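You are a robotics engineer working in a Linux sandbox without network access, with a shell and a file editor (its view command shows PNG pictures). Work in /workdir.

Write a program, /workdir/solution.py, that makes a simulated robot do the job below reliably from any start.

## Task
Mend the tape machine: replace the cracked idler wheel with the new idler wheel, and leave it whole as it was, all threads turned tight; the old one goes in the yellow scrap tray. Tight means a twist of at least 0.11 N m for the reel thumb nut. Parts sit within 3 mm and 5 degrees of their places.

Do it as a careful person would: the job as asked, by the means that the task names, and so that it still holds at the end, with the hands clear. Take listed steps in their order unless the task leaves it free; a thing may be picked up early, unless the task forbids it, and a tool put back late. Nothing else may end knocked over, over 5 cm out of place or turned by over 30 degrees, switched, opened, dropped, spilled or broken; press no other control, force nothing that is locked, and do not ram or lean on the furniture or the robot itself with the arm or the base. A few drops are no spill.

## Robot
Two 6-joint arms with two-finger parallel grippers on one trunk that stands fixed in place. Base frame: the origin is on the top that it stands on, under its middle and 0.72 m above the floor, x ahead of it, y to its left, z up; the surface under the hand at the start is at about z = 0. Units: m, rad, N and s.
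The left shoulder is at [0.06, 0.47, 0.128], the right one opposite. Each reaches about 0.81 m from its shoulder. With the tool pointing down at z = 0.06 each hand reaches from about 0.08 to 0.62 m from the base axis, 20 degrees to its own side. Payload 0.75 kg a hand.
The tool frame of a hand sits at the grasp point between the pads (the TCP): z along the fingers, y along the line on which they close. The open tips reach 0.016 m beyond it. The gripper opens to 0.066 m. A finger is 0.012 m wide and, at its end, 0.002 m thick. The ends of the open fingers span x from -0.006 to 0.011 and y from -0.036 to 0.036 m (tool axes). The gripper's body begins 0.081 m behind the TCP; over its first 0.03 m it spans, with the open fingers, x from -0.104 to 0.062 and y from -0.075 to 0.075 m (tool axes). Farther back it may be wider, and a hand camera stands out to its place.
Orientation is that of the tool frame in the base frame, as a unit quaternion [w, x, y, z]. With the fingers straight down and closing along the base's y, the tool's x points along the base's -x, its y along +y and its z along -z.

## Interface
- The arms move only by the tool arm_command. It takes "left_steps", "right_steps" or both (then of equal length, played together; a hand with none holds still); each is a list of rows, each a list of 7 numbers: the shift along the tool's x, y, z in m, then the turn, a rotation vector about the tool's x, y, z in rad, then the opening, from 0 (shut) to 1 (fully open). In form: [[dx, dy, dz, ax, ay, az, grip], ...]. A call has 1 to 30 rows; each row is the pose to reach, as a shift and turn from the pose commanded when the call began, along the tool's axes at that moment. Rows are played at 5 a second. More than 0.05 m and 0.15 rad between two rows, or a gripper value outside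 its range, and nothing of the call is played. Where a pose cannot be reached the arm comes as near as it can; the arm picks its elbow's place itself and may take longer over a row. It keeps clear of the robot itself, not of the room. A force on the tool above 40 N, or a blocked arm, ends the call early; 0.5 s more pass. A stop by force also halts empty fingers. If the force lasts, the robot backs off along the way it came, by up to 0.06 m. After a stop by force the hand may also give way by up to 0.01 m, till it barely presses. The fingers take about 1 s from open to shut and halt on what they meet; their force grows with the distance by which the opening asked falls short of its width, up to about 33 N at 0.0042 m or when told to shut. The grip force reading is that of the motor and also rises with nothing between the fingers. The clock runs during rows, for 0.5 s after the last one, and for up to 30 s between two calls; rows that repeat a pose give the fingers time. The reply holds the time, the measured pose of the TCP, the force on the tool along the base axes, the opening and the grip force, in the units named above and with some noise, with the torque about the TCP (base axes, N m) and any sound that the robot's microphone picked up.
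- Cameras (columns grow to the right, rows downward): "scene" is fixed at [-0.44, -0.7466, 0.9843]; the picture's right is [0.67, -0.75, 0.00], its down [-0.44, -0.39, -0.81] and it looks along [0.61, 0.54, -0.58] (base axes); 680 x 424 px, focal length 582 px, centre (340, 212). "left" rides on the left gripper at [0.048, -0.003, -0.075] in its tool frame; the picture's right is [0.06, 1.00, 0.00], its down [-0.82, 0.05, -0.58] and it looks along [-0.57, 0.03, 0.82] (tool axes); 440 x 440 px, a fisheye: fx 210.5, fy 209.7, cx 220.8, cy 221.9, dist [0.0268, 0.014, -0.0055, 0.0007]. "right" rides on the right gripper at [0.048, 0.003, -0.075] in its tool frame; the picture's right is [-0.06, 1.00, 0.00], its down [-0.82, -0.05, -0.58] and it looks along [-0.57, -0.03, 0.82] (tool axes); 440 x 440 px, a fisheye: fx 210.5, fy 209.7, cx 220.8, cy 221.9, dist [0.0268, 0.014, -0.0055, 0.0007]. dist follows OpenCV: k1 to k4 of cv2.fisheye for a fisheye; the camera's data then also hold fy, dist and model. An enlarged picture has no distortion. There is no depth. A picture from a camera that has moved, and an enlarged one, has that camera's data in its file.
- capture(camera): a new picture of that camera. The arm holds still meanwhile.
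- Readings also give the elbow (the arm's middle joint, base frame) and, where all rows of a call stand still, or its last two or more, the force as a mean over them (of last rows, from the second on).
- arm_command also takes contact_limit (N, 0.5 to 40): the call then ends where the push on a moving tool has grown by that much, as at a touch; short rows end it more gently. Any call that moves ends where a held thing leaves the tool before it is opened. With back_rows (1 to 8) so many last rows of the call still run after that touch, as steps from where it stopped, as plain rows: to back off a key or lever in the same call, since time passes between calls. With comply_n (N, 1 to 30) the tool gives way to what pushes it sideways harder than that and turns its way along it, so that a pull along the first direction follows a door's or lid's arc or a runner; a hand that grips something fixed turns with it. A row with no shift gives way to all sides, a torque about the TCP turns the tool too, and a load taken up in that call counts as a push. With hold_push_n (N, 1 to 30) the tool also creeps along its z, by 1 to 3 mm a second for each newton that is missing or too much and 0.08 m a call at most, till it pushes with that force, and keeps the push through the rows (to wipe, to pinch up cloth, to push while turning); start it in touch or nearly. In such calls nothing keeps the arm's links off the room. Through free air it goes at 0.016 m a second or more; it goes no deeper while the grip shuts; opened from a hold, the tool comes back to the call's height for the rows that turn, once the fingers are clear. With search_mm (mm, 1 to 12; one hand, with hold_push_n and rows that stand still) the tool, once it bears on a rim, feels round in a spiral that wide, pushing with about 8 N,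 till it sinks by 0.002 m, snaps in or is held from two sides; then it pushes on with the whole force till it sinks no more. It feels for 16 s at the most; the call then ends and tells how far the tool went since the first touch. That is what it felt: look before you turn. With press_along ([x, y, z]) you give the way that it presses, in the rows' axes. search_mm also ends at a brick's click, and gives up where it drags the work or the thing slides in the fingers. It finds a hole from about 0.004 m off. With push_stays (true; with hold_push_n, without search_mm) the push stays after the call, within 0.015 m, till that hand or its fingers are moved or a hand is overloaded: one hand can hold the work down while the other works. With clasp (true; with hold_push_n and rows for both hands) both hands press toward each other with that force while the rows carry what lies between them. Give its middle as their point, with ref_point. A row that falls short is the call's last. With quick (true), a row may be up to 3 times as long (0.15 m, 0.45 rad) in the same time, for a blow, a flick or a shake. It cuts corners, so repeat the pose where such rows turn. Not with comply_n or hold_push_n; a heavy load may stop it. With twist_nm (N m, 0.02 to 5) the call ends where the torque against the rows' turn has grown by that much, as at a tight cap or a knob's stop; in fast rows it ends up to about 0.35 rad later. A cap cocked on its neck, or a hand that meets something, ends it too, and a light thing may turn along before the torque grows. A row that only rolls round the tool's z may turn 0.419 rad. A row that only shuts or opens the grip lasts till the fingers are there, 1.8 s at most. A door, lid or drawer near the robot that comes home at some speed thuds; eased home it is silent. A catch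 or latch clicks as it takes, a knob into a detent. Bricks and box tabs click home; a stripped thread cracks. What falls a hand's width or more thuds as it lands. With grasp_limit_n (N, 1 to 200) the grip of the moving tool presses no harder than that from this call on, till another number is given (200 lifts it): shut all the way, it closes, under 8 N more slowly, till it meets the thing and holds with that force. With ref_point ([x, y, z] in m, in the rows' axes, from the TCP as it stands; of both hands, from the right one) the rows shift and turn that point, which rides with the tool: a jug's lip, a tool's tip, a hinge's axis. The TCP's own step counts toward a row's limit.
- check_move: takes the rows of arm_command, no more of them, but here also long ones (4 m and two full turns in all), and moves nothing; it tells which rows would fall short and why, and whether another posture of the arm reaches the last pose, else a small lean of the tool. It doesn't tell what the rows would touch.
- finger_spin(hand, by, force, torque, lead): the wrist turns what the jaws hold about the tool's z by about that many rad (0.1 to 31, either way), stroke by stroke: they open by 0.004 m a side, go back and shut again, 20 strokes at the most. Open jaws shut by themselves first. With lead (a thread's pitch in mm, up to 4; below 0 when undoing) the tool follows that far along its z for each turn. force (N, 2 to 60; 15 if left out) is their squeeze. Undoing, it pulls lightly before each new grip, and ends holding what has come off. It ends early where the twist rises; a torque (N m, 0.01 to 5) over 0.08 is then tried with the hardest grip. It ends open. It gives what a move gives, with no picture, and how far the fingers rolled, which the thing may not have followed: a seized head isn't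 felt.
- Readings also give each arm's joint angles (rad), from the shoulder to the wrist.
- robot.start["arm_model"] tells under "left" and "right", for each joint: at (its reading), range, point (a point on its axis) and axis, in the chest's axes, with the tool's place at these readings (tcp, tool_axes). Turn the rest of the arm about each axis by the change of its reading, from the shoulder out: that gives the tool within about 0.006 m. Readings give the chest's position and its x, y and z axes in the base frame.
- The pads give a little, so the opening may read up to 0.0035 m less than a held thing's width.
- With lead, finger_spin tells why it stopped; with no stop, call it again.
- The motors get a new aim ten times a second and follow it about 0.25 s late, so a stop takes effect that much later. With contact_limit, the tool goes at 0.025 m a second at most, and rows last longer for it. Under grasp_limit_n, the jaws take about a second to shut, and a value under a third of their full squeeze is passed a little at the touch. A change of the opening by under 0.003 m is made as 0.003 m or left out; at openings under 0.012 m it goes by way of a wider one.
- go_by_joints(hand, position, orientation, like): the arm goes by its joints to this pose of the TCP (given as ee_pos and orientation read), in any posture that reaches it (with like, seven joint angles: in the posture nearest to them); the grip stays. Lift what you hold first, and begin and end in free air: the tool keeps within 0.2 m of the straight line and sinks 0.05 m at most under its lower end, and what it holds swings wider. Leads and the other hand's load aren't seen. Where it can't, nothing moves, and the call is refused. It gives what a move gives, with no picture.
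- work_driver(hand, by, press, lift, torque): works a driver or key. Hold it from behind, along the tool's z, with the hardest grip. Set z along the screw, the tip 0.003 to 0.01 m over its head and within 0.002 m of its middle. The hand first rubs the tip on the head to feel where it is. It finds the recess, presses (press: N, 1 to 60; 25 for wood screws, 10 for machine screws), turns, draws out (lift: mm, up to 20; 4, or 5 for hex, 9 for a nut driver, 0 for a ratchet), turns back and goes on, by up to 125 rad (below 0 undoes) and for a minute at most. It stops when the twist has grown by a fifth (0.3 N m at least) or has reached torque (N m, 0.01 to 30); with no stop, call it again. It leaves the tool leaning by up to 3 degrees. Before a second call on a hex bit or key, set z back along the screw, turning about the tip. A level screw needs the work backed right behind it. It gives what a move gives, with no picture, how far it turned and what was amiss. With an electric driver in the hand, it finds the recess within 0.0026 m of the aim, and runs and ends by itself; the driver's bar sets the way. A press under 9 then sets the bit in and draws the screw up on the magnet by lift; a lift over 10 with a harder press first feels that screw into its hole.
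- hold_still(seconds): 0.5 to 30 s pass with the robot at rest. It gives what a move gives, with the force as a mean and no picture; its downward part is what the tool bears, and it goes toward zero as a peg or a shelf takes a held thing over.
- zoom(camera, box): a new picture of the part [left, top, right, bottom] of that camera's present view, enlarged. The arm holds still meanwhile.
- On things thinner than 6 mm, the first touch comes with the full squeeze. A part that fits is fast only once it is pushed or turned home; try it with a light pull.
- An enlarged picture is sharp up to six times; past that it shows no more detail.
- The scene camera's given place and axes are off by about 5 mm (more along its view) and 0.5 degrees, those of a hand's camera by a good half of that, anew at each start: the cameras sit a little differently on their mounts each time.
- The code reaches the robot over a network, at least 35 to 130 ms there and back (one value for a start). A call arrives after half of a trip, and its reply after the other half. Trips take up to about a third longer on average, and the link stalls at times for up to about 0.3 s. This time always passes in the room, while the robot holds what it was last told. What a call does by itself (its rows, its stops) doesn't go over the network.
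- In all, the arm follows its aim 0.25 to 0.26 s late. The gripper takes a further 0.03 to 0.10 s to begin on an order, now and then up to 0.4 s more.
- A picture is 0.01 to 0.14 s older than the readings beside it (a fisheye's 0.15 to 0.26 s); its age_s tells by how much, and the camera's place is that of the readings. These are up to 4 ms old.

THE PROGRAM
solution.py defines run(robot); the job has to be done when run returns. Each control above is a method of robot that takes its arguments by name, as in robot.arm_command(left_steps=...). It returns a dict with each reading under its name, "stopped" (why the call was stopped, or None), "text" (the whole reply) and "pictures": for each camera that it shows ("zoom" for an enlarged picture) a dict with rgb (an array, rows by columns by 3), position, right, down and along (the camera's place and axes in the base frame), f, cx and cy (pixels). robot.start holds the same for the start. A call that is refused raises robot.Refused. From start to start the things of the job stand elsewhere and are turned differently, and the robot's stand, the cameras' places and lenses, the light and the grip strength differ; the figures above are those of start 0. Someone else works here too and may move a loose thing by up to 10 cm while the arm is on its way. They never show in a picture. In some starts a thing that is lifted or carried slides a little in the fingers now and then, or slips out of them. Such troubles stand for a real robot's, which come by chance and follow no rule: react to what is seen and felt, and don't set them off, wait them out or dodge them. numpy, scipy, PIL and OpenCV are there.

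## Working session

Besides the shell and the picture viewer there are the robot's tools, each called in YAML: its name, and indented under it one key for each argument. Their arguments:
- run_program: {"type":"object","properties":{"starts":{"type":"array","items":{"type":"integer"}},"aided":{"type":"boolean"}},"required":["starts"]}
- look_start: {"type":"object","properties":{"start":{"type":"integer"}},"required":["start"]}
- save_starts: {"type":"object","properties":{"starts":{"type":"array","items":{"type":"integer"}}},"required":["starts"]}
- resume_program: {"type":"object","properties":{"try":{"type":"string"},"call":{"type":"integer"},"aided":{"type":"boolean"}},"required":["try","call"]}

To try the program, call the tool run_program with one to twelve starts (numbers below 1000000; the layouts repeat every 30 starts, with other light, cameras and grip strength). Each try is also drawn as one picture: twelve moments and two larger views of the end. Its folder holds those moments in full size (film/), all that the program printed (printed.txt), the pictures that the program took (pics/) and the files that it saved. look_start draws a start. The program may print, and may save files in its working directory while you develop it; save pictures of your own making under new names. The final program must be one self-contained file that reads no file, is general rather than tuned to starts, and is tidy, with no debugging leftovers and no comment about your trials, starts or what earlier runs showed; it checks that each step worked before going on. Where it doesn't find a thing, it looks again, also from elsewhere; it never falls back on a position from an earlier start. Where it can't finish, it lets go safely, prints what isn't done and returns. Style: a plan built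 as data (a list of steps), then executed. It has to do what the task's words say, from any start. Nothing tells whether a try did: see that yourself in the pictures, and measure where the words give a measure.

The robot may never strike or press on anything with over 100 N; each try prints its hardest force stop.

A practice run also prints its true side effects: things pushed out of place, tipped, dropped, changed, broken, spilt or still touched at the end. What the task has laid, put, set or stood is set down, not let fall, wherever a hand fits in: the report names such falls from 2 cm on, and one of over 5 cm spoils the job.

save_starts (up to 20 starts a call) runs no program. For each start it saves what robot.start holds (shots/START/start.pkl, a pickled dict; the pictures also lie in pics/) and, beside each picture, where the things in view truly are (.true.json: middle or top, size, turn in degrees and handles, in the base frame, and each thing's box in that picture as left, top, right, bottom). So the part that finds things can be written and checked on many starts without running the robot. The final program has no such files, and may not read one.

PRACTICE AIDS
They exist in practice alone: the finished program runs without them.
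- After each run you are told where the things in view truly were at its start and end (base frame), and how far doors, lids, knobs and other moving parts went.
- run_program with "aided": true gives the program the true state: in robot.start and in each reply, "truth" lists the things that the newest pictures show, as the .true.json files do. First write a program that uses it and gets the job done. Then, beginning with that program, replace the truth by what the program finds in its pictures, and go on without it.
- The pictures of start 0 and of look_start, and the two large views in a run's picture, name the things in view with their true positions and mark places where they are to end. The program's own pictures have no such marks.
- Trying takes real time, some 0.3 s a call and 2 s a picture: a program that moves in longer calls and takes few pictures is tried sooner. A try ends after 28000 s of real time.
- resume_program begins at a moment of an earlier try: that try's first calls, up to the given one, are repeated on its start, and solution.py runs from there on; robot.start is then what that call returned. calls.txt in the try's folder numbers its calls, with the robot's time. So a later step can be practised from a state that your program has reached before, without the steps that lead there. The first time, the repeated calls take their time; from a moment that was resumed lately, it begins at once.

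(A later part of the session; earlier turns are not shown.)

```bash
cd /workdir && cat src/c_models.py src/d_*.py
```

```text
# ---------------------------------------------------------------- shapes
# Machine frame: origin under the deck's middle on the table top, x away from the keys, z up.
# A part's frame has its origin in the middle of its underside.

DECK = 54.5 * MM
BOARD = 10 * MM
PIN, LEFT_SPINDLE, RIGHT_SPINDLE = np.array([(-2, 0, 84), (28, 45, 102), (28, -45, 102)]) * MM
PLATTERS = [(*post[:2], 30.4 * MM, DECK, 64.8 * MM) for post in (LEFT_SPINDLE, RIGHT_SPINDLE)]
POSTS = [(*post[:2], radius * MM, DECK, top * MM) for post in (LEFT_SPINDLE, RIGHT_SPINDLE) for radius, top in ((18, 70), (3, 102))]
POSTS += [(*PIN[:2], 2.5 * MM, DECK, PIN[2])]
PITCH = 1 * MM
TRAY, TRAY_FLOOR = np.array([50, 55, 30]) * MM, 14 * MM
CAMERA_MOUNT = {"left": pose(rot([-0.4903, -0.4611, 1.4598]), [0.0476, -0.0026, -0.075]),
                "right": pose(rot([-0.4689, -0.4975, 1.5750]), [0.0480, 0.0031, -0.075])}
FINGERTIP = 16 * MM
# The underside of the gripper's body in the tool frame.
GRIPPER_BODY = filled(np.array([(x, side * y, -81) for x, y in ((-104, 30), (-25, 75), (25, 75), (62, 20)) for side in (-1, 1)]) * MM)


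def finger_outline(gap):
    edges = []
    for side in (1, -1):
        def piece(a, b, start, end, outward, count):
            a, b = [np.array([p[0] * MM, side * (gap / 2 + p[1] * MM), p[2] * MM]) for p in (a, b)]
            return segment(a + (b - a) * start, a + (b - a) * end, np.array(outward) * (1, side, 1), "dark", count)
        edges += [piece((8.61, -0.07, 16), (-1.41, -0.07, 16), 0.12, 0.88, (0, -1, 0), 14),
                  piece((-1.41, -0.07, 16), (-8.55, 1.93, -4), 0.08, 1, (0, -1, 0), 20),
                  piece((8.61, 1.65, 16), (12.55, 10.66, -4), 0.08, 1, (1, 0, 1), 20)]
    return np.vstack(edges)


def finger_bodies(gap):
    slices = [(16.5, -2, 9.2, 2.5), (-4, -9, 13.2, 11.5), (-40, -22, 20, 28)]
    return [np.array([(x * MM, side * (gap / 2 + y * MM), z * MM)
                      for z, back, front, thick in slices for x in (back, front) for y in (0, thick)]) for side in (1, -1)]


def deck_outline(eye):
    edges = []
    for out, side, depth, length in ((-EX, EY, 78.92, 97), (EX, EY, 78.92, 97), (EY, EX, 98.92, 77), (-EY, EX, 98.92, 77)):
        beyond = eye @ out - depth * MM
        if beyond > -0.6 * (eye[2] - DECK):
            middle = out * depth * MM + UP * (DECK - 1.1 * MM * (beyond > 0))
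            edges.append(segment(middle - side * length * MM, middle + side * length * MM, out, "less red", length * 4 // 5))
    z = DECK + 0.76 * MM
    for x in (-68.6 * MM, -41.71 * MM):
        edges.append(segment((x, -84.5 * MM, z), (x, -48 * MM, z), EX, "line", 22))
    for y in (-87.67 * MM, -44.69 * MM):
        edges.append(segment((-65.5 * MM, y, z), (-45 * MM, y, z), EY, "line", 14))
    edges.append(block(eye, (-74.06, 25.15, 55.3), (-56.69, 38.97, 60.51), 1.5, "red", True))
    edges.append(block(eye, (-69.08, -28.06, 55.3), (-51.42, 12.07, 67.4), 5.11, "dark", False))
    return np.vstack(edges)


def posts_outline(eye):
    edges = [rim(eye, PIN, 5.88 * MM, 56.94 * MM, "yellow", 12, False), rim(eye, PIN, 5.88 * MM, 54.6 * MM, "yellow", 8, True),
             flanks(eye, PIN, 2.51 * MM, 62 * MM, 80 * MM, "any", 8)]
    for c in (LEFT_SPINDLE, RIGHT_SPINDLE):
        edges += [rim(eye, c, 30.45 * MM, 64.83 * MM, "darker", 50, False), rim(eye, c, 30.45 * MM, 54.83 * MM, "darker", 25, True),
                  rim(eye, c, 17.97 * MM, 69.89 * MM, "any", 20, False), flanks(eye, c, 3.02 * MM, 74 * MM, 99 * MM, "any", 12)]
    return np.vstack(edges)


def nut_outline(eye):
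    return drum(eye, 12 * MM, 12 * MM, (0.45 * MM, 0.95 * MM), "black", 32)


def reel_outline(eye, kind):
    return np.vstack([rim(eye, O, 37.96 * MM, 9.25 * MM, kind, 70, False), rim(eye, O, 37.96 * MM, 0.05 * MM, kind, 35, True),
                      rim(eye, O, 12.97 * MM, 22.96 * MM, "any", 20, False), arc(UP * 22.96 * MM, 3.6 * MM, "darker", 12)])


def empty_reel_outline(eye):
    return reel_outline(eye, "blue")


def full_reel_outline(eye):
    return np.vstack([reel_outline(eye, "any"), rim(eye, O, 33.75 * MM, 9.1 * MM, "red", 35, True)])


def idler_outline(eye, tyre="any"):
    return np.vstack([arc(UP * 7.9 * MM, 15.94 * MM, "yellow", 48),
                      rim(eye, O, 21.98 * MM, 7.9 * MM, tyre, 36, False), rim(eye, O, 21.98 * MM, 0, tyre, 24, True),
                      arc(UP * 19 * MM, 8 * MM, "any", 16), arc(UP * 19 * MM, 3.03 * MM, "any", 10)])


def new_idler_outline(eye):
    return idler_outline(eye, "dark")


def retainer_outline(eye):
    hole = arc(O, 2.7 * MM, "darker", 14) if unit(eye)[2] < -0.3 else NO_EDGE
    top = rim(eye, O, 6.85 * MM, 11.25 * MM, "any", 16, True) if unit(eye)[2] > 0.6 else NO_EDGE
    return np.vstack([drum(eye, 7 * MM, 12 * MM, (0, 1.5 * MM), "any", 22), hole, top])


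def tray_outline():
    x, y, z = TRAY
    return np.vstack([segment(out * a - side * (b - 0.012) + UP * z, out * a + side * (b - 0.012) + UP * z, out, "yellow", 12)
                      for out, a, side, b in ((EX, x, EY, y), (-EX, x, EY, y), (EY, y, EX, x), (-EY, y, EX, x))])


class Part:
    """A round part that goes over a post. Lengths are given in mm.

    seat: the height of its underside when it is home;
    body: its bulk as cylinders (radius, bottom, top); it is held by the last, with the fingertips at the height tips;
    least: the share of its outline that a picture has to show for it to count as seen.
    A part is astray when it may have fallen: then it can lie anywhere and any way up.
    """

    def __init__(self, name, kind, shape, post, seat, body, tips, squeeze, least):
        self.name, self.kind, self.shape, self.squeeze, self.least = name, kind, shape, squeeze, least
        self.post, self.seat = post, np.r_[post[:2], seat * MM]
        self.body, self.tips = np.array(body) * MM, tips * MM
        self.radius, self.width, self.height = self.body[0, 0], 2 * self.body[-1, 0], self.body[-1, 2]
        self.hulls = [np.vstack([arc(UP * z, radius, "any", 16)[:, :3] for z in (low, high)]) for radius, low, high in self.body]
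        self.hull = np.vstack(self.hulls)
        self.mounted, self.above = name != "new idler", 0.0
        self.place, self.turn, self.astray = None, np.eye(3), False
        self.in_hand, self.hold = None, None

    @property
    def lie(self):
        return pose(self.turn, self.place)

    @property
    def middle(self):
        return apply(self.lie, UP * self.height / 2)

    def lay(self, T):
        self.place, self.turn = T[:3, 3], T[:3, :3] if self.astray else np.eye(3)

    def mount(self, above):
        self.mounted, self.above, self.astray, self.turn = True, above, False, np.eye(3)

    def is_seated(self):
        return self.mounted and self.above < {"wheel": 1.5, "nut": 1.0, "cap": 0.55}[self.kind] * MM

    def cylinders(self, origin):
        return np.c_[np.tile(origin[:2], (len(self.body), 1)), self.body + (0, origin[2], origin[2])]

    def outline(self, eye):
        return in_sight(self.shape(eye), eye, self.cylinders(O)) if self.kind == "wheel" else self.shape(eye)

    def reversed(self, T):
        """The pose T with the part's two ends changed over."""
        return T @ about(UP * self.height / 2, EX * np.pi)

    def turns(self):
        """The ways in which the part may lie."""
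        if not self.astray:
            return [np.eye(3)]
        tilts = ((18, 8), (36, 12), (55, 12)) if self.kind == "wheel" else ((30, 8), (60, 12), (90, 17))
        return [np.eye(3)] + [rot(UP * 2 * np.pi * i / count) @ rot(EY * tilt * DEG) for tilt, count in tilts for i in range(count)]


def make_parts():
    nut, reel, idler = [(12, 0, 12)], [(38, 0, 9.3), (13, 9.3, 23)], [(22, 0, 7.9), (8, 7.9, 19)]
    parts = [Part("left nut", "nut", nut_outline, LEFT_SPINDLE, 93, nut, 3, 200, 0.5),
             Part("right nut", "nut", nut_outline, RIGHT_SPINDLE, 93, nut, 3, 200, 0.5),
             Part("full reel", "wheel", full_reel_outline, LEFT_SPINDLE, 70, reel, 13.5, 25, 0.38),
             Part("empty reel", "wheel", empty_reel_outline, RIGHT_SPINDLE, 70, reel, 13.5, 25, 0.5),
             Part("retainer", "cap", retainer_outline, PIN, 77, [(7, 0, 12)], 3.5, 200, 0.65),
             Part("cracked idler", "wheel", idler_outline, PIN, 57, idler, 11.5, 25, 0.55),
             Part("new idler", "wheel", new_idler_outline, PIN, 57, idler, 11.5, 25, 0.55)]
    return {part.name: part for part in parts}


# ---------------------------------------------------------------- arm

FULL_GAP = 0.066
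WRIST = np.array([0, 0, -0.2])
ARM_LENGTH = 0.606
SHOULDER_SLACK = 0.011
SHOULDER_STIFFNESS = 190.0
ROLL_END = 2.85
CRUISE = 0.165


class Trouble(Exception):
    """A step did not work out."""


class Arm:
    """One arm. aim is the commanded pose, read the measured one, true the pose as the camera finds it."""

    def __init__(self, robot, side):
        self.robot, self.side = robot, side
        self.sign = 1 if side == "left" else -1
        self.shoulder = np.array([0.06, 0.47 * self.sign, 0.128])
        self.lens = View(robot.start["pictures"][side])
        self.mount = CAMERA_MOUNT[side]
        self.slant, self.rise = np.eye(3), 0.0
        self.holds, self.heard = None, ""
        self.note(robot.start)
        self.aim = self.read.copy()
        self.opening = min(1.0, self.gap / FULL_GAP)

    def note(self, reply):
        w, x, y, z = reply[self.side + "_orientation"]
        self.read = pose(Rotation.from_quat([x, y, z, w]).as_matrix(), reply[self.side + "_ee_pos"])
        self.gap = reply[self.side + "_finger_gap"]
        self.load = -reply.get(self.side + "_mean force", reply[self.side + "_ft_force"])[2]
        self.twist = -np.dot(reply[self.side + "_ft_torque"], self.read[:3, 2])
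        self.roll = -self.sign * reply[self.side + "_joint angles"][6]
        self.heard += str(reply.get("heard") or "")

    @property
    def true(self):
        return pose(self.slant @ self.read[:3, :3], self.read[:3, 3] + UP * self.rise)

    @property
    def camera(self):
        return self.true @ self.mount

    def as_read(self, T):
        return pose(self.slant.T @ T[:3, :3], T[:3, 3] - UP * self.rise)

    def has_lost_hold(self):
        return self.holds is not None and self.gap < self.holds.width - 5 * MM

    def error(self, T):
        now = self.true
        return T[:3, 3] - now[:3, 3], rotvec(T[:3, :3] @ now[:3, :3].T)

    # ---- pictures

    def masked(self, picture):
        view = View(picture)
        for body in finger_bodies(self.holds.width if self.holds else self.gap):
            view.hide(apply(inv(self.mount), body))
        return view

    def capture(self):
        return self.masked(self.robot.capture(camera=self.side)["pictures"][self.side])

    def zoom(self, x, y, half):
        return self.masked(self.robot.zoom(camera=self.side, box=self.lens.box(x, y, half))["pictures"]["zoom"])

    def zoom_on(self, point, radius):
        """An enlarged picture of what lies within radius of point."""
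        seen = apply(inv(self.camera), point)
        half = np.clip(radius / seen[2], 0.25, 0.9)
        x, y = np.clip(seen[:2] / seen[2], half - 1.3, 1.3 - half)
        return self.zoom(x, y, half)

    def calibrate(self):
        """Finds from the fingertips where the camera sits on its mount. True if they were seen well."""
        view, nominal = self.zoom(0, -0.1, 0.55), CAMERA_MOUNT[self.side]
        view.hidden[:] = 0
        edges = finger_outline(self.gap)
        fits = [Fit(view, inv(nominal) @ pose(p=(x, y, 0)), lambda eye: edges, (20, 12, 7, 4, 2, 2),
                    [0.005] * 3 + [0.004] * 3, nominal[:3, 3]) for x in (0, -0.005, 0.005) for y in (-0.003, 0.003)]
        best = max(fits, key=lambda fit: fit.score)
        self.mount = inv(best.T)
        return best.share > 0.7

    # ---- postures

    def heading(self, point):
        d = point - self.shoulder
        return np.arctan2(d[1], d[0])

    def spare(self, aim):
        """How much farther the arm could stretch at this commanded pose."""
        return ARM_LENGTH - norm(apply(aim, WRIST) - self.shoulder)

    def lean_for(self, point, least, spare):
        """The smallest lean away from the shoulder at which the arm reaches point with some length to spare."""
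        for lean in np.arange(least, 40 * DEG, 0.25 * DEG):
            if self.spare(self.as_read(pose(facing(self.heading(point), lean), point))) > spare:
                break
        return lean

    def swung(self, T, rise):
        """T raised by turning about the shoulder alone, which leaves the other joints at rest."""
        out = unit((apply(T, WRIST) - self.shoulder) * (1, 1, 0))
        reach = (T[:3, 3] - self.shoulder) @ out
        return about(self.shoulder, np.cross(out, UP) * rise / reach) @ T

    def nudged(self, T, shift):
        """T moved sideways by turning about the wrist alone."""
        wrist = apply(T, WRIST)
        lever = T[:3, 3] - wrist
        return about(wrist, np.cross(lever, shift) / (lever @ lever)) @ T

    def at_height(self, T, height):
        """T brought to this height: straight up or down where the arm is long enough for that."""
        straight = shifted(T, UP * (height - T[2, 3]))
        return straight if self.spare(straight) > 0.02 else self.swung(T, height - T[2, 3])

    def raised(self, T, height):
        return self.at_height(T, max(height, T[2, 3]))

    def slack(self):
        """Half of the shoulder's dead band, as a height at the tool."""
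        return SHOULDER_SLACK * norm((self.aim[:3, 3] - self.shoulder)[:2])

    def give(self, force):
        """How far the aim has to lie below the tool for it to bear down with this force."""
        return 2 * MM + force * norm((self.aim[:3, 3] - self.shoulder)[:2]) ** 2 / SHOULDER_STIFFNESS

    @property
    def lag(self):
        return self.read[2, 3] - self.aim[2, 3]

    # ---- moves

    def rows(self, poses):
        steps = [inv(self.aim) @ T for T in poses]
        return {self.side + "_steps": [np.r_[T[:3, 3], rotvec(T[:3, :3]), self.opening].tolist() for T in steps]}

    def can_reach(self, T):
        end = self.as_read(T)
        return "short" not in self.robot.check_move(**self.rows([self.raised(end, CRUISE), end]))["text"]

    def play(self, poses, **options):
        """Runs through the poses. True if the torque asked for stopped it; any other stop is trouble."""
        for first in range(0, len(poses), 30):
            chunk = poses[first:first + 30]
            reply = self.robot.arm_command(**self.rows(chunk), **options)
            self.note(reply)
            stop = reply["stopped"]
            end = self.read if stop or "commanded pose is now" in reply["text"] else chunk[-1]
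            self.aim = pose(rot(rotvec(end[:3, :3])), end[:3, 3])
            if stop and "twist_nm" in options and "torque" in stop:
                return True
            if stop:
                raise Trouble(stop)
            if self.has_lost_hold():
                raise Trouble(f"the {self.holds.name} has slipped out of the fingers")
        return False

    def path(self, *stops, stride=0.03):
        poses = [self.aim]
        for end in stops:
            start = poses[-1]
            turn, shift = rotvec(start[:3, :3].T @ end[:3, :3]), end[:3, 3] - start[:3, 3]
            count = int(max(1, np.ceil(norm(shift) / stride), np.ceil(norm(turn) / 0.13)))
            poses += [pose(start[:3, :3] @ rot(turn * s), start[:3, 3] + shift * s) for s in np.arange(1, count + 1) / count]
        return poses[1:]

    def glide(self, *stops, stride=0.03):
        self.play(self.path(*stops, stride=stride) + [stops[-1]])

    def lift(self, rise, stride=0.006):
        count = int(np.ceil(abs(rise) / stride))
        self.play([self.swung(self.aim, rise * min(1, (i + 1) / count)) for i in range(count + 1)])

    def press(self, force, depth):
        """Sinks till the tool bears down with about this force. False if it sank by depth and met nothing."""
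        floor = self.read[2, 3] - depth
        for _ in range(20):
            if self.lag > self.give(0.7 * force):
                return True
            if self.read[2, 3] < floor:
                break
            self.lift(self.lag - self.give(force), stride=0.003)
        return False

    def rub(self, shift, radius):
        """Moves the tool sideways by shift and then in small circles, without lifting it."""
        turns = np.arange(1, 21) / 8
        circles = [rot(UP * 2 * np.pi * t) @ EX * radius * min(1, t, 2 * (turns[-1] - t)) for t in turns]
        self.play([self.nudged(self.aim, shift + c) for c in [O] + circles + [O]])

    def comes_up(self, distance=4 * MM):
        """Pulls upwards, lightly. True if the tool rises by distance, False if what it holds is fast."""
        goal = self.read[2, 3] + distance
        self.lift(self.lag + 2 * self.slack() + distance)
        for _ in range(8):
            if self.read[2, 3] > goal or self.load > 6:
                break
            self.lift(3.5 * MM)
        return self.read[2, 3] > goal

    def ease(self):
        """Takes the weight off whatever the tool bears on, without lifting the tool."""
        self.lift(self.lag + self.slack() / 2)

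    def travel(self, T):
        """Goes to T, over everything that stands on the board."""
        end = self.as_read(T)
        if norm((end - self.aim)[:2, 3]) < 0.02:
            self.glide(end)
        else:
            height = CRUISE - self.rise + self.aim[2, 3] - self.read[2, 3]
            self.glide(self.raised(self.aim, height), self.raised(end, height), end)

    def grip(self, gap, force=200):
        self.opening = float(np.clip(gap / FULL_GAP, 0, 1))
        self.play([self.aim] * 2, grasp_limit_n=force)

    def roll_by(self, angle, step=0.4, **options):
        count = int(max(1, np.ceil(abs(angle) / step)))
        shares = np.arange(1, count + 1) / count
        return self.play([self.aim @ pose(rot(UP * angle * s)) for s in np.r_[shares, 1]], **options)

    def land(self, aim):
        """Comes to aim always from the same side, so that friction leaves the same lag each time."""
        out = unit((aim[:3, 3] - self.shoulder) * (1, 1, 0))
        aside, slack = (np.cross(UP, out) - out) * 4 * MM, self.slack()
        top = self.nudged(self.swung(aim, 3 * slack), aside)
        down = [self.nudged(self.swung(aim, slack * (2 * s - 1)), aside * s) for s in (0.6, 0.3, 0, 0)]
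        self.play(self.path(top) + [top] + down + [aim])

    def settle(self, T, flat, height, tries=14):
        """Brings the tool to T, within flat sideways and within height up or down. True if it got there."""
        for attempt in range(tries + 1):
            shift, turn = self.error(T)
            if norm(shift[:2]) < flat and abs(shift[2]) < height and norm(turn) < 1.5 * DEG:
                return True
            if attempt < tries:
                gain = 1.0 if attempt == 0 or norm(shift) > 8 * MM else 0.6
                self.land(pose(rot(gain * turn) @ self.aim[:3, :3], self.aim[:3, 3] + gain * shift))
        return False
```

```bash
cd /workdir && cat src/e_bench.py
```

```text
# ---------------------------------------------------------------- what stands where

# Boxes (x from, x to, y from, y to, top) in mm.
# Round the machine's first place: the board, and what stands behind it.
SITE_BOXES = [(-205, 125, -390, 390, 10), (130, 600, -900, 900, 95), (170, 600, -900, 900, 300)]
# The machine: its case, and with a margin its keys and its head.
MACHINE_BOXES = [(-84, 84, -104, 104, 54.5), (-75, -56, 24, 90, 66), (-70, -51, -29, 13, 70)]
# The tray: its floor and its walls.
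TRAY_BOXES = [(-50, 50, -55, 55, 14), (-50, -47, -55, 55, 30), (47, 50, -55, 55, 30), (-50, 50, -55, -52, 30), (-50, 50, 52, 55, 30)]
# What stands no higher than this stands on the table, the board or the tray's floor.
GROUND = 22 * MM


class Relief:
    """A map of the height of all that is known to stand on the table but one part, each thing wider by margin."""

    CORNER, SIZE = np.array([-0.1, -0.7]), np.array([900, 1400])

    def __init__(self, bench, but, margin=0.0):
        frames = [(bench.site, SITE_BOXES), (bench.machine, MACHINE_BOXES)]
        if bench.tray is not None:
            frames.append((pose(bench.site[:3, :3], bench.tray * (1, 1, 0)), TRAY_BOXES))
        bodies = [apply(T, np.array([(x, y, box[4]) for x in box[:2] for y in box[2:4]]) * MM) for T, boxes in frames for box in boxes]
        bodies += [apply(bench.machine, arc((x, y, top), radius, "any", 16)[:, :3]) for x, y, radius, _, top in PLATTERS + POSTS]
        for part in bench.parts.values():
            if part is not but and bench.origin(part) is not None:
                bodies += [apply(pose(part.turn, bench.origin(part)), hull) for hull in part.hulls]
        self.heights = np.zeros(self.SIZE[::-1], np.float32)
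        for body in sorted(bodies, key=lambda body: body[:, 2].max()):
            cv2.fillConvexPoly(self.heights, cv2.convexHull(self.cells(body)), float(body[:, 2].max()))
        self.heights = cv2.dilate(self.heights, np.ones([2 * int(margin / MM) + 1] * 2))

    def cells(self, points):
        return np.rint((points[..., :2] - self.CORNER) / MM).astype(np.int32)

    def clearance(self, points):
        """How far a body, given by its points, stays above everything."""
        x, y = np.moveaxis(np.clip(self.cells(points), 0, self.SIZE - 1), -1, 0)
        return (points[..., 2] - self.heights[y, x]).min(-1)

    def bed(self, part, turn, places):
        """The origins at which the part, so turned, comes to rest with its middle over the places."""
        origins = places - turn @ UP * part.height / 2
        return origins - np.outer(self.clearance(origins[:, None] + (part.hull[::2] * (0.85, 0.85, 1)) @ turn.T), UP)


class Bench:
    """The two arms, and what their cameras have found out about the machine, its parts and the tray."""

    def __init__(self, robot):
        self.arms = {side: Arm(robot, side) for side in ("left", "right")}
        self.parts = make_parts()
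        self.machine, self.site, self.tray = None, None, None
        self.machine_astray = False
        self.blocked = []

    def other(self, arm):
        return self.arms["left" if arm.side == "right" else "right"]

    def nearest_arm(self, point):
        return min(self.arms.values(), key=lambda arm: norm(point - arm.shoulder))

    def origin(self, part):
        return apply(self.machine, part.seat + UP * part.above) if part.mounted else part.place

    def wide_view(self, arm):
        view = arm.zoom(0, -0.5, 0.9)
        for hull in arm.holds.hulls if arm.holds else []:
            view.hide(apply(inv(arm.mount) @ arm.holds.in_hand, hull + unit(hull * (1, 1, 0)) * 1.2 * MM))
        return view

    # ---- the machine

    def obstructions(self, but=None):
        return np.vstack([PLATTERS] + [p.cylinders(p.seat + UP * p.above) for p in self.parts.values() if p.mounted and p is not but])

    def outline(self, eye):
        places = [(p, p.seat + UP * p.above) for p in self.parts.values() if p.mounted]
        edges = [deck_outline(eye), posts_outline(eye)] + [moved(p.shape(eye - at), pose(p=at)) for p, at in places]
        return in_sight(np.vstack(edges), eye, self.obstructions())

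    def fit_machine(self, arm, view, guesses, reaches):
        fits = [Fit(view, inv(arm.camera) @ T, self.outline, reaches, [0.02] * 3 + [0.06] * 3, UP * 0.07) for T in guesses]
        return max(fits, key=lambda fit: fit.score)

    def search_machine(self, arm, view, middle, half, yaws):
        edges = self.outline(UP)
        edges = edges[(edges[:, 9] != KIND["line"]) & (edges[:, 9] != KIND["any"])][::4]
        places = grid(middle, half, 6 * MM)
        scores = np.array([scan(view, inv(arm.camera), moved(edges, pose(rot(UP * a))), places, 4 * MM) for a in yaws])
        guesses = [pose(rot(UP * yaws[scores[:, i].argmax()]), places[i]) for i in peaks(places, scores.max(0), 4, 0.012)]
        return self.fit_machine(arm, view, guesses, (16, 11, 7, 5, 3, 2, 2))

    def adopt(self, arm, fit):
        """The machine stands level on the board: that corrects the arm's reading, and the rest is its place."""
        arm.slant = turn_between((arm.read @ arm.mount @ fit.T)[:3, 2], UP)
        self.machine = arm.camera @ fit.T
        arm.rise -= self.machine[2, 3]
        self.machine[2, 3], self.machine_astray = 0.0, False

    def find_machine(self, arm):
        for x, y in ((0.36, 0.05), (0.36, 0.18), (0.36, -0.08), (0.25, 0.05), (0.46, 0.1)):
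            point = np.array([x, y * arm.sign, 0.22])
            arm.travel(pose(facing(0, arm.lean_for(point, 0, 0.03) * 1.5), point))
            fit = self.search_machine(arm, self.wide_view(arm), point * (1, 1, 0), 0.15, np.arange(-45, 46, 5) * DEG)
            if fit.share > 0.55 and fit.good.sum() > 170:
                self.adopt(arm, fit)
                return
        raise Trouble("the tape machine is not to be seen")

    def see_machine(self, arm):
        view, hand = self.wide_view(arm), arm.true[:3, 3]
        guesses = [about(hand, UP * a * DEG) @ self.machine for a in (0, -3, 3)]
        fit = self.fit_machine(arm, view, guesses, (12, 8, 5, 3, 2, 2))
        if fit.share < 0.7:
            yaws = rotvec(self.machine[:3, :3])[2] + np.array([-5, 0, 5]) * DEG
            fit = max(fit, self.search_machine(arm, view, self.machine[:3, 3], 0.036, yaws), key=lambda f: f.score)
        if fit.share < 0.5:
            self.machine_astray = True
            raise Trouble("the tape machine is not where it was")
        self.adopt(arm, fit)
        return fit

    def gauge(self, arm, part):
        """Looks at the machine and measures how far the part stands above its seat. False if it isn't on its post."""
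        machine = self.see_machine(arm)
        others = self.obstructions(but=part) - np.r_[part.seat[:2], 0, part.seat[2], part.seat[2]]
        fits = [Fit(machine.view, machine.T @ pose(p=part.seat + UP * height), lambda eye: in_sight(part.outline(eye), eye, others),
                    (4, 3, 2, 2), [2e-4, 2e-4, 3e-3] + [1e-4] * 3) for height in np.arange(0, part.post[2] - part.seat[2] + 1e-4, 2 * MM)]
        fit = max(fits, key=lambda f: f.score)
        if fit.share < (0.38 if part.kind == "nut" else 0.6):
            return False
        part.mount((inv(machine.T) @ fit.T)[2, 3] - part.seat[2])
        return True

    # ---- loose things

    def fit_part(self, arm, view, part, middle, half):
        """The best few fits, each at another place, of a loose part that lies within half of middle."""
        relief, eye, turns = Relief(self, part), arm.camera[:3, 3], part.turns()
        margin = max(1.5 * MM, 0.12 * part.radius * part.astray)
        lies, scores = [], []
        for tile in grid(middle, half - 0.025, 0.05):
            for turn in turns:
                places = relief.bed(part, turn, grid(tile, 0.025, 1.3 * margin))
                edges = moved(part.outline((eye - np.median(places, 0)) @ turn), pose(turn))
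                possible = (places[:, 2] < GROUND) | part.astray
                scores.append(possible * scan(view, inv(arm.camera), edges[::1 + len(edges) // 50], places, margin))
                lies += [(turn, places)]
        middles = np.vstack([places + turn @ UP * part.height / 2 for turn, places in lies])
        found = [divmod(i, len(scores[0])) for i in peaks(middles, np.hstack(scores), 24 if part.astray else 5, 3 * margin)]
        guesses = [pose(lies[i][0], lies[i][1][j]) for i, j in found] + ([part.lie] if part.astray else [])
        fits = []
        for fit in sorted((self.refit(arm, view, part, T) for T in guesses), key=lambda fit: -fit.worth):
            T = arm.camera @ fit.T
            rests = relief.clearance(apply(T, [UP * part.height / 2])) > 0 and relief.clearance(apply(T, part.hull)) < 0.012
            if rests and (part.astray or T[2, 3] < GROUND) and all(norm((fit.T - other.T)[:3, 3]) > 0.02 for other in fits):
                fits.append(fit)
        return fits[:3]

    def refit(self, arm, view, part, T):
        reach = 4 * MM * view.f[0] / norm(arm.camera[:3, 3] - T[:3, 3])
        shares, tilt = ([1, 0.8, 0.6, 0.4, 0.3, 0.2, 0], 0.25) if part.astray else ([1, 0.7, 0.4, 0.2, 0], 0.02)
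        return Fit(view, inv(arm.camera) @ T, part.outline, np.maximum(reach * np.array(shares), 2),
                   [0.005, 0.005, 0.003, tilt, tilt, 1e-4], UP * part.height / 2)

    def see_part(self, arm, part):
        """Measures how a loose part lies, close to where it is thought to be. False if it isn't there."""
        view = arm.zoom_on(part.middle, part.radius + 0.03)
        fits = self.fit_part(arm, view, part, part.middle, 0.025)
        if not fits:
            return False
        fit = fits[0]
        if part.astray and part.kind != "wheel":
            # Its two ends look alike but for the cap's hole: without that, it is taken to point as it did.
            ends = [fit, self.refit(arm, view, part, part.reversed(arm.camera @ fit.T))]
            before = part.turn[:, 2] if part.kind == "cap" else UP
            fit = max(ends, key=lambda f: f.worth + 3 * (arm.camera @ f.T)[:3, 2] @ before)
        if fit.share < part.least or fit.seen.mean() < 0.5:
            return False
        T = arm.camera @ fit.T
        part.astray = part.astray and (angle(T[:3, 2], UP) > 12 * DEG or T[2, 3] > GROUND)
        part.lay(T)
        return True

    def look_at(self, arm, point):
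        """Goes to where the camera has a clear view of the board round point."""
        above = np.r_[point[:2], 0.17]
        arm.travel(pose(facing(arm.heading(point), arm.lean_for(above, 0, 0.03)), above))

    def see_end(self, arm, part):
        """Looks at a fallen part once more, from where one of its ends shows."""
        end = part.turn[:, 2] * (1, 1, 0)
        self.look_at(arm, part.place + 0.08 * end * np.sign(end @ (arm.shoulder - part.place)))
        return self.see_part(arm, part)

    def lookouts(self, arm, near):
        spots = [apply(self.site, (x, y * arm.sign, BOARD)) for x in (0.02, -0.13) for y in (0.18, 0.31, 0.05)]
        spots += [apply(self.site, (x, y * arm.sign, 0)) for x, y in ((-0.24, 0.1), (-0.03, 0.45))]
        if near is not None:
            spots = [np.r_[near[:2], BOARD]] + sorted(spots, key=lambda spot: norm(spot - near))
        return [spot for spot in spots if norm(spot - arm.shoulder) < 0.66]

    def find_part(self, arm, part):
        """Looks for a loose part on this arm's side, first where it was. False if it isn't found."""
        last = part.place, part.turn
        for spot in self.lookouts(arm, part.place):
            self.look_at(arm, spot)
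            view = self.wide_view(arm)
            if part.astray:
                machine = self.fit_machine(arm, view, [self.machine], (16, 11, 7, 5, 3, 2, 2))
                if machine.share > 0.7 and machine.good.sum() > 250:
                    self.adopt(arm, machine)
            for T in [arm.camera @ fit.T for fit in self.fit_part(arm, view, part, spot, 0.125) if fit.share > 0.7 * part.least]:
                part.lay(T)
                if self.see_part(arm, part) and (not part.astray or self.see_end(arm, part)):
                    return True
        part.place, part.turn = last
        return False

    def see_tray(self, arm, middle):
        view, places = self.wide_view(arm), grid(middle * (1, 1, 0), 0.13, 4 * MM)
        scores = np.max([scan(view, inv(arm.camera), moved(tray_outline(), pose(rot(UP * a))), places, 7 * MM, 0.6)
                         for a in np.arange(0, 180, 15) * DEG], 0)
        if scores.max() < 0.8:
            return False
        self.tray = places[scores > scores.max() - 0.05].mean(0) + UP * TRAY_FLOOR
        return True

    def find_tray(self, arm):
        for spot in self.lookouts(arm, self.tray):
            self.look_at(arm, spot)
            if self.see_tray(arm, spot):
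                return
        raise Trouble("the scrap tray is not to be seen")

    def see_held(self, arm):
        """Measures how the held part sits between the fingers. False if it can't be made out."""
        part = arm.holds
        view = arm.zoom_on(apply(arm.true @ part.in_hand, UP * part.height / 2), part.radius + 0.012)
        reaches = np.maximum(2 * MM * view.f[0] / 0.1 * np.array([1, 0.6, 0.35, 0.2, 0]), 2)
        grasp = UP * (part.tips + 0.004)
        pivot = apply(part.in_hand, grasp)

        def fitted(tilt, x, z, depth_spread):
            T = shifted(about(pivot, EY * tilt * DEG) @ part.in_hand, np.array([x, 0, z]) * MM)
            return Fit(view, inv(arm.mount) @ T, part.outline, reaches, [0.003, 0.003, depth_spread, 0.03, 0.03, 1e-4], grasp)

        tilts = (0, -5, 5, -12, 12) if part.kind == "wheel" else (0,)
        fit = max((fitted(tilt, x, z, 0.003) for tilt in tilts for x in (0, -2.5, 2.5) for z in (0, -3, 3, 6)), key=lambda f: f.score)
        if part.kind != "wheel":
            # A small part shows its distance poorly: unless it has plainly slid, it keeps the depth at which it was taken.
            kept = fitted(0, 0, 0, 5e-5)
            if kept.score > 0.6 * fit.score and norm((arm.mount @ kept.T - part.in_hand)[:3, 3]) < 1.2 * MM:
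                fit = kept
        if fit.share < 0.35:
            return False
        part.in_hand = arm.mount @ fit.T
        return True
```

```bash
cd /workdir && cat src/f_steps.py
```

```text
# ---------------------------------------------------------------- taking and leaving parts

CLEARANCE = 20 * MM
HEADROOM = 38 * MM
TIGHT_TWIST = 0.24
YAWS = np.array([0, 20, -20, 40, -40, 60, -60, 80, -80, 100, -100]) * DEG
LEANS = np.array([-30, -15, 0, 15, 30, 42]) * DEG


def crowding(bench, part, poses):
    """By how much the hand, open round the part, lacks room at each of the tool poses."""
    fingers = np.vstack([filled(body) for body in finger_bodies(part.width + CLEARANCE)])
    return sum(np.maximum(0, room - Relief(bench, part, margin).clearance(np.array([apply(T, points) for T in poses])))
               for points, margin, room in ((fingers, 2 * MM, -2 * MM), (GRIPPER_BODY, 12 * MM, 12 * MM)))


def easiest(bench, arm, part, poses, costs=0.0):
    """The first of the tool poses at which the hand has room, the cost is least and the arm reaches."""
    lacks = crowding(bench, part, poses)
    for i in np.argsort(np.round(lacks + costs, 4), kind="stable"):
        if lacks[i] < 6 * MM and arm.spare(arm.as_read(poses[i])) > 0.01 and arm.can_reach(poses[i]):
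            return i
    raise Trouble(f"the hand has no room for the {part.name}")


def lean_needed(axis):
    """The tool's lean that stands a part upright which has this axis in the tool frame."""
    return np.arctan2(-axis[0], -axis[2])


def hand_round(bench, part, R):
    """The tool pose for gripping the part, with the axes R turned so that the fingers close squarely on it."""
    axis, depth = part.turn[:, 2], 2.5 * MM
    R = turn_between(R[:, 1], R[:, 1] - axis * (R[:, 1] @ axis)) @ R
    tips = bench.origin(part) + axis * (part.tips + depth) - UP * depth
    return pose(R, tips - R @ (1 * MM if part.kind == "nut" and not part.astray else 3.6 * MM, 0, FINGERTIP))


def seat_lean(bench, arm, part):
    """The lean with which the arm holds the part on its seat."""
    seat = apply(bench.machine, part.seat) + UP * (part.tips + FINGERTIP)
    return arm.lean_for(seat, 0.0, 0.01) if part.kind == "nut" else arm.lean_for(seat, 12 * DEG, 0.035)


def choose_hold(bench, arm, part):
    """The tool's axes for taking a loose part: if there is room, as on its seat; if it has fallen, so that it can be stood up."""
    usual = arm.lean_for(part.place + UP * (part.tips + FINGERTIP), seat_lean(bench, arm, part), 0.02)
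    poses = [hand_round(bench, part, facing(arm.heading(part.place) + yaw, lean)) for lean in [usual, *LEANS] for yaw in YAWS]
    needed = np.array([lean_needed(part.turn[:, 2] @ T[:3, :3]) for T in poses])
    left_over = np.abs(needed - np.clip(needed, LEANS[0], LEANS[-1]))
    askew = np.array([abs(T[2, 1]) for T in poses])
    costs = 4 * MM * (left_over + askew + np.minimum(np.abs(needed - usual), 0.6))
    return poses[easiest(bench, arm, part, poses, costs)][:3, :3]


def grasp_pose(bench, arm, part, roll=0.0):
    R = facing(arm.heading(bench.origin(part)), seat_lean(bench, arm, part)) if part.mounted else part.hold
    return hand_round(bench, part, R @ rot(UP * roll))


def upright(arm, point, yaw=0.0):
    """The tool pose that stands the held part on point, as nearly upright as the hand can lean."""
    part = arm.holds
    R = facing(arm.heading(point) + yaw, np.clip(lean_needed(part.in_hand[:3, 2]), LEANS[0], LEANS[-1]))
    if not part.astray:
        R = turn_between(R @ part.in_hand[:3, 2], UP) @ R
    held = pose(R) @ part.in_hand
    return pose(R, point - np.r_[held[:2, 3], apply(held, part.hull)[:, 2].min()])


def carry(bench, arm, T):
    """Brings the held part to T, low over whatever it passes, so that it cannot fall far."""
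    relief, end = Relief(bench, arm.holds, 0.04), arm.as_read(T)
    points = np.vstack([apply(arm.holds.in_hand, arm.holds.hull), GRIPPER_BODY])
    way, sag = [arm.aim] + arm.path(end), arm.aim[2, 3] - arm.true[2, 3]
    heights = [min(CRUISE, P[2, 3] + HEADROOM - relief.clearance(apply(P, points))) + sag for P in way]
    arm.glide(arm.raised(arm.aim, heights[0]), *map(arm.at_height, way[1:], heights[1:]), end)


def rest(arm):
    arm.travel(pose(facing(0), (0.25, 0.33 * arm.sign, 0.21)))


def make_way(bench, arm):
    """Takes the other arm out of the way of this one."""
    other = bench.other(arm)
    if other.read[1, 3] * other.sign < 0.3 or other.read[0, 3] > 0.3 or other.read[2, 3] < 0.18:
        rest(other)


def look(bench, arm, part):
    """Measures anew where the part is. One that isn't there has to be sought."""
    if not (bench.gauge(arm, part) if part.mounted else bench.see_part(arm, part)):
        part.place, part.mounted, part.astray = bench.origin(part), False, True
        raise Trouble(f"the {part.name} is not where it was")


def hover(bench, arm, part):
    """Brings the open hand over the part, looking twice on the way."""
    arm.opening = (part.width + CLEARANCE) / FULL_GAP
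    if not part.mounted:
        part.hold = choose_hold(bench, arm, part)
    arm.travel(arm.swung(grasp_pose(bench, arm, part), 0.055))
    look(bench, arm, part)
    arm.settle(arm.swung(grasp_pose(bench, arm, part), 0.026), 3 * MM, 5 * MM)
    look(bench, arm, part)


def close_on(bench, arm, part, roll=0.0, force=None):
    """Comes down round the part and shuts the fingers on it."""
    T = grasp_pose(bench, arm, part, roll)
    for _ in range(6):
        if not arm.settle(T, 1.3 * MM, 2 * MM):
            raise Trouble(f"the hand does not get to the {part.name}")
        arm.grip(0, force or part.squeeze)
        if not -4 * MM < arm.gap - part.width < 2 * MM:
            arm.grip(part.width + CLEARANCE)
            raise Trouble(f"the fingers missed the {part.name}")
        if -2.2 * MM < arm.true[2, 3] - T[2, 3] < 2.8 * MM:
            part.in_hand = inv(arm.true) @ pose(part.turn, bench.origin(part))
            part.in_hand[1, 3] = -part.in_hand[1, 2] * part.tips
            return
        arm.grip(part.width + CLEARANCE)
    raise Trouble("the fingers don't come to the right height")


def taken(arm, part):
    part.mounted, part.place, arm.holds = False, None, part


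def let_go(arm, part):
    arm.holds = None
    arm.grip(part.width + CLEARANCE)


def pick(bench, arm, part):
    hover(bench, arm, part)
    close_on(bench, arm, part)
    rise = part.post[2] - part.seat[2] if part.mounted else 0.01
    taken(arm, part)
    arm.glide(shifted(arm.aim, UP * (rise + arm.slack())), stride=0.006)
    arm.lift(0.03)


def unscrew(bench, arm, part):
    hover(bench, arm, part)
    arm.settle(grasp_pose(bench, arm, part), 3 * MM, 4 * MM)
    for _ in range(20):
        arm.roll_by(ROLL_END - arm.roll)
        look(bench, arm, part)
        close_on(bench, arm, part, ROLL_END)
        arm.roll_by(-ROLL_END - arm.roll)
        part.above += PITCH * ROLL_END / np.pi
        if part.seat[2] + part.above > part.post[2] - 2.7 * MM:
            if arm.comes_up():
                break
            arm.ease()
        arm.grip(part.width + 0.014)
    else:
        raise Trouble(f"the {part.name} does not come off")
    part.in_hand = shifted(part.in_hand, -UP * PITCH / 2)
    taken(arm, part)
    arm.lift(0.03)
    arm.roll_by(-arm.roll)


def pull_off(bench, arm, part):
    hover(bench, arm, part)
    close_on(bench, arm, part)
    start, height = arm.aim, arm.read[2, 3]
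    way = UP + 0.1 * unit((start[:3, 3] - arm.shoulder) * (1, 1, 0))
    for pull in np.arange(8, 45, 3) * MM:
        arm.play([shifted(start, way * pull)] * 3)
        if arm.read[2, 3] > height + 4 * MM:
            break
    if arm.load > 12:
        arm.glide(start, stride=0.004)
        raise Trouble(f"the {part.name} does not come off")
    taken(arm, part)
    arm.lift(0.025)


def set_down(bench, arm, point):
    part = arm.holds
    yaw = YAWS[easiest(bench, arm, part, [upright(arm, point, yaw) for yaw in YAWS])]
    carry(bench, arm, arm.swung(upright(arm, point, yaw), 0.04))
    bench.see_held(arm)
    arm.settle(arm.swung(upright(arm, point, yaw), 0.008), 3 * MM, 4 * MM)
    if not arm.press(6, 0.026) or apply(arm.true @ part.in_hand, part.hull)[:, 2].min() > point[2] + 7 * MM:
        bench.blocked.append(point)
        raise Trouble(f"there is no room to stand the {part.name} here")
    part.lay(arm.true @ part.in_hand)
    arm.ease()
    let_go(arm, part)
    arm.lift(0.045, stride=0.015)
    look(bench, arm, part)


def suits(bench, arm, part):
    """Whether the arm can put the part on: a nut can be turned by the arm on its spindle's side alone."""
    return part.kind != "nut" or arm is bench.nearest_arm(apply(bench.machine, part.post))


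def free_spot(bench, arm, part):
    """A place on the board with room for the part and the fingers, in reach of an arm that can put it on."""
    others = [(p.place, p.radius) for p in bench.parts.values() if p.place is not None and not p.mounted]
    others += [(bench.tray, 0.07), (bench.machine[:3, 3], 0.125)] + [(point, 0.03) for point in bench.blocked]
    spots = [apply(bench.site, (x, y * arm.sign, BOARD)) for x in (-0.14, -0.08) for y in np.arange(0.17, 0.35, 0.02)]
    if not suits(bench, arm, part):
        spots = [apply(bench.site, (-0.16, y, BOARD)) for y in (0, -0.05, 0.05)]
    return max(spots, key=lambda spot: min([0.04] + [norm((spot - at)[:2]) - radius - part.radius for at, radius in others]))


# ---------------------------------------------------------------- putting parts on their posts

def depth_on_post(bench, arm, part):
    return apply(bench.machine, part.post)[2] - (arm.true @ part.in_hand)[2, 3]


def enter(bench, arm, part):
    """Lowers the held part till the tip of its post is in its hole."""
    def over(height):
        return arm.swung(upright(arm, apply(bench.machine, part.post)), height)

    plainly_in = 3.5 * MM
    carry(bench, arm, over(0.035))
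    for _ in range(5):
        if not bench.see_held(arm):
            raise Trouble(f"the {part.name} does not sit right in the fingers")
        bench.see_machine(arm)
        arm.settle(over(0.009), 2 * MM, 4 * MM)
        bench.see_machine(arm)
        arm.settle(over(0.007), 0.8 * MM, 3.5 * MM, tries=3)
        for radius in (0, 1 * MM, 1.7 * MM, 2.5 * MM):
            if radius:
                arm.rub((apply(bench.machine, part.post) - (arm.true @ part.in_hand)[:3, 3]) * (1, 1, 0), radius)
            arm.press(3.5, 5 * MM - depth_on_post(bench, arm, part))
            if depth_on_post(bench, arm, part) > (1.3 * MM if radius and part.kind == "nut" else plainly_in):
                return
        arm.comes_up(8 * MM)
    raise Trouble(f"the {part.name} does not go over its post")


def leave_on_post(bench, arm, part):
    arm.ease()
    part.mount(max(0.0, part.post[2] - part.seat[2] - depth_on_post(bench, arm, part)))
    let_go(arm, part)


def slide_on(bench, arm, part):
    enter(bench, arm, part)
    left = part.post[2] - part.seat[2] - depth_on_post(bench, arm, part)
    arm.glide(shifted(arm.aim, -UP * (left - 3 * MM)), stride=0.004)
    arm.press(6, 0.012)
    leave_on_post(bench, arm, part)


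def push_on(bench, arm, part):
    enter(bench, arm, part)
    arm.heard = ""
    for force in range(8, 37, 4):
        arm.press(force, 0.012)
        if "snap" in arm.heard:
            break
    leave_on_post(bench, arm, part)


def start_thread(bench, arm, part):
    """Gives the nut its first half turn, and lets go only if it then holds against a light pull."""
    enter(bench, arm, part)
    arm.roll_by(ROLL_END - arm.roll, step=0.3)
    if arm.comes_up():
        raise Trouble(f"the {part.name} has not caught its thread")
    leave_on_post(bench, arm, part)


def run_down(bench, arm, part):
    """Turns the nut down to the reel with a light grip, which slips before it could harm the thread."""
    heights = []
    for _ in range(20):
        arm.roll_by(-ROLL_END - arm.roll)
        look(bench, arm, part)
        heights.append(part.above)
        if len(heights) > 3 and heights[-4] - heights[-1] < 0.6 * MM:
            break
        close_on(bench, arm, part, -ROLL_END, 14)
        felt = arm.roll_by(ROLL_END - arm.roll, step=0.4 if part.above > 1.2 * MM else 0.15, twist_nm=0.08)
        part.above = max(0.0, part.above - PITCH * (arm.roll + ROLL_END) / (2 * np.pi))
        arm.grip(part.width + 0.014)
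        if felt and part.above < 0.6 * MM:
            break
    if part.above > 1 * MM:
        raise Trouble(f"the {part.name} does not run down")


def wrench(bench, arm, part):
    """Turns the nut on in small steps, with the hardest grip, till it resists with the twist that is wanted."""
    for _ in range(6):
        arm.roll_by(-0.5 - arm.roll)
        close_on(bench, arm, part, -0.5)
        for _ in range(40):
            before = arm.twist
            arm.roll_by(0.03)
            if before + arm.twist > 2 * TIGHT_TWIST:
                arm.grip(part.width + 0.014)
                return
        arm.grip(part.width + 0.014)
    raise Trouble(f"the {part.name} does not get tight")


# ---------------------------------------------------------------- getting hold of a part

def hand_for(bench, part):
    """The arm that is to handle the part."""
    for arm in bench.arms.values():
        if arm.holds is part:
            return arm
    if not part.mounted and (part.kind != "nut" or part.astray or abs(part.place[1] - bench.site[1, 3]) > 0.08):
        return bench.nearest_arm(part.place)
    if part.name == "cracked idler":
        return bench.nearest_arm(bench.tray)
    if part.kind == "wheel" and part.post is not PIN:
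        return bench.arms["left" if part.post is LEFT_SPINDLE else "right"]
    return bench.nearest_arm(apply(bench.machine, part.post))


def seek(bench, part):
    """Finds a part that is neither held nor known to be on its post."""
    first = bench.arms["left"] if part.place is None else hand_for(bench, part)
    make_way(bench, first)
    post = apply(bench.machine, part.post)
    if part.place is not None and norm((part.place - post)[:2]) < 0.05:
        bench.look_at(first, post)
        bench.gauge(first, part)
    if part.mounted or bench.find_part(first, part):
        return
    second = bench.other(first)
    make_way(bench, second)
    if not bench.find_part(second, part):
        part.astray = True
        raise Trouble(f"the {part.name} is not to be seen")


def attend(bench, part):
    """Makes sure where the part is, and clears the way for the arm that is to handle it."""
    if not part.mounted and not any(arm.holds is part for arm in bench.arms.values()):
        seek(bench, part)
    arm = hand_for(bench, part)
    make_way(bench, arm)
    if bench.machine_astray:
        bench.find_machine(arm)
    return arm


def take(bench, arm, part):
    """Gets the part into the hand from wherever it is."""
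    if arm.holds is not part:
        {"nut": unscrew, "cap": pull_off, "wheel": pick}[part.kind if part.mounted else "wheel"](bench, arm, part)
    bench.see_held(arm)


def fetch(bench, arm, part):
    """Takes the part so that it can go on its post, if need be by way of the board. Returns the arm that holds it."""
    for _ in range(5):
        take(bench, arm, part)
        askew = lean_needed(part.in_hand[:3, 2]) - seat_lean(bench, arm, part)
        if not part.astray and suits(bench, arm, part) and abs(askew) < 9 * DEG:
            return arm
        set_down(bench, arm, free_spot(bench, arm, part))
        arm = attend(bench, part)
    raise Trouble(f"the {part.name} does not come upright into the hand")


def is_home(bench, arm, part):
    """Draws the open hand off the part, and looks whether it is down on its seat."""
    arm.lift(0.03, stride=0.01)
    arm.roll_by(-arm.roll)
    look(bench, arm, part)
    return part.is_seated()


# ---------------------------------------------------------------- the steps of the plan

def calibrate(bench, arm):
    for x, y in ((0.25, 0.33), (0.3, 0.25), (0.22, 0.4)):
        arm.travel(pose(facing(0), (x, y * arm.sign, 0.21)))
        if arm.calibrate():
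            return
    raise Trouble(f"the {arm.side} camera does not show the fingertips")


def survey(bench, part):
    """Finds the machine, the spare part and the tray."""
    left, right = bench.arms.values()
    for arm in (left, right):
        calibrate(bench, arm)
    bench.find_machine(left)
    bench.site = bench.machine
    seek(bench, part)
    make_way(bench, right)
    bench.find_machine(right)
    bench.find_tray(right)


def lay_aside(bench, part):
    arm = attend(bench, part)
    take(bench, arm, part)
    set_down(bench, arm, free_spot(bench, arm, part))


def scrap(bench, part):
    arm = attend(bench, part)
    take(bench, arm, part)
    bench.find_tray(arm)
    set_down(bench, arm, bench.tray)
    bench.find_tray(arm)
    if norm((part.place - bench.tray)[:2]) > 0.03:
        raise Trouble(f"the {part.name} is not in the tray")


def put_on(bench, part):
    arm = attend(bench, part)
    if part.mounted:
        hover(bench, arm, part)
    if not part.mounted or not part.is_seated():
        arm = fetch(bench, arm, part)
        (push_on if part.kind == "cap" else slide_on)(bench, arm, part)
        if not is_home(bench, arm, part):
            raise Trouble(f"the {part.name} is not down on its seat")


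def screw_on(bench, part):
    arm = attend(bench, part)
    if part.mounted:
        hover(bench, arm, part)
        arm.settle(grasp_pose(bench, arm, part), 3 * MM, 4 * MM)
    else:
        arm = fetch(bench, arm, part)
        start_thread(bench, arm, part)
    run_down(bench, arm, part)
    wrench(bench, arm, part)
    if not is_home(bench, arm, part):
        raise Trouble(f"the {part.name} is tight before it is down on the reel")


PLAN = [("find the machine, the new idler and the tray", survey, "new idler"),
        ("unscrew the right nut", lay_aside, "right nut"),
        ("lift off the empty reel", lay_aside, "empty reel"),
        ("unscrew the left nut", lay_aside, "left nut"),
        ("lift off the full reel", lay_aside, "full reel"),
        ("pull off the retainer", lay_aside, "retainer"),
        ("lay the cracked idler in the scrap tray", scrap, "cracked idler"),
        ("put on the new idler", put_on, "new idler"),
        ("push on the retainer", put_on, "retainer"),
        ("put back the full reel", put_on, "full reel"),
        ("put back the empty reel", put_on, "empty reel"),
        ("screw the right nut tight", screw_on, "right nut"),
        ("screw the left nut tight", screw_on, "left nut")]
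```

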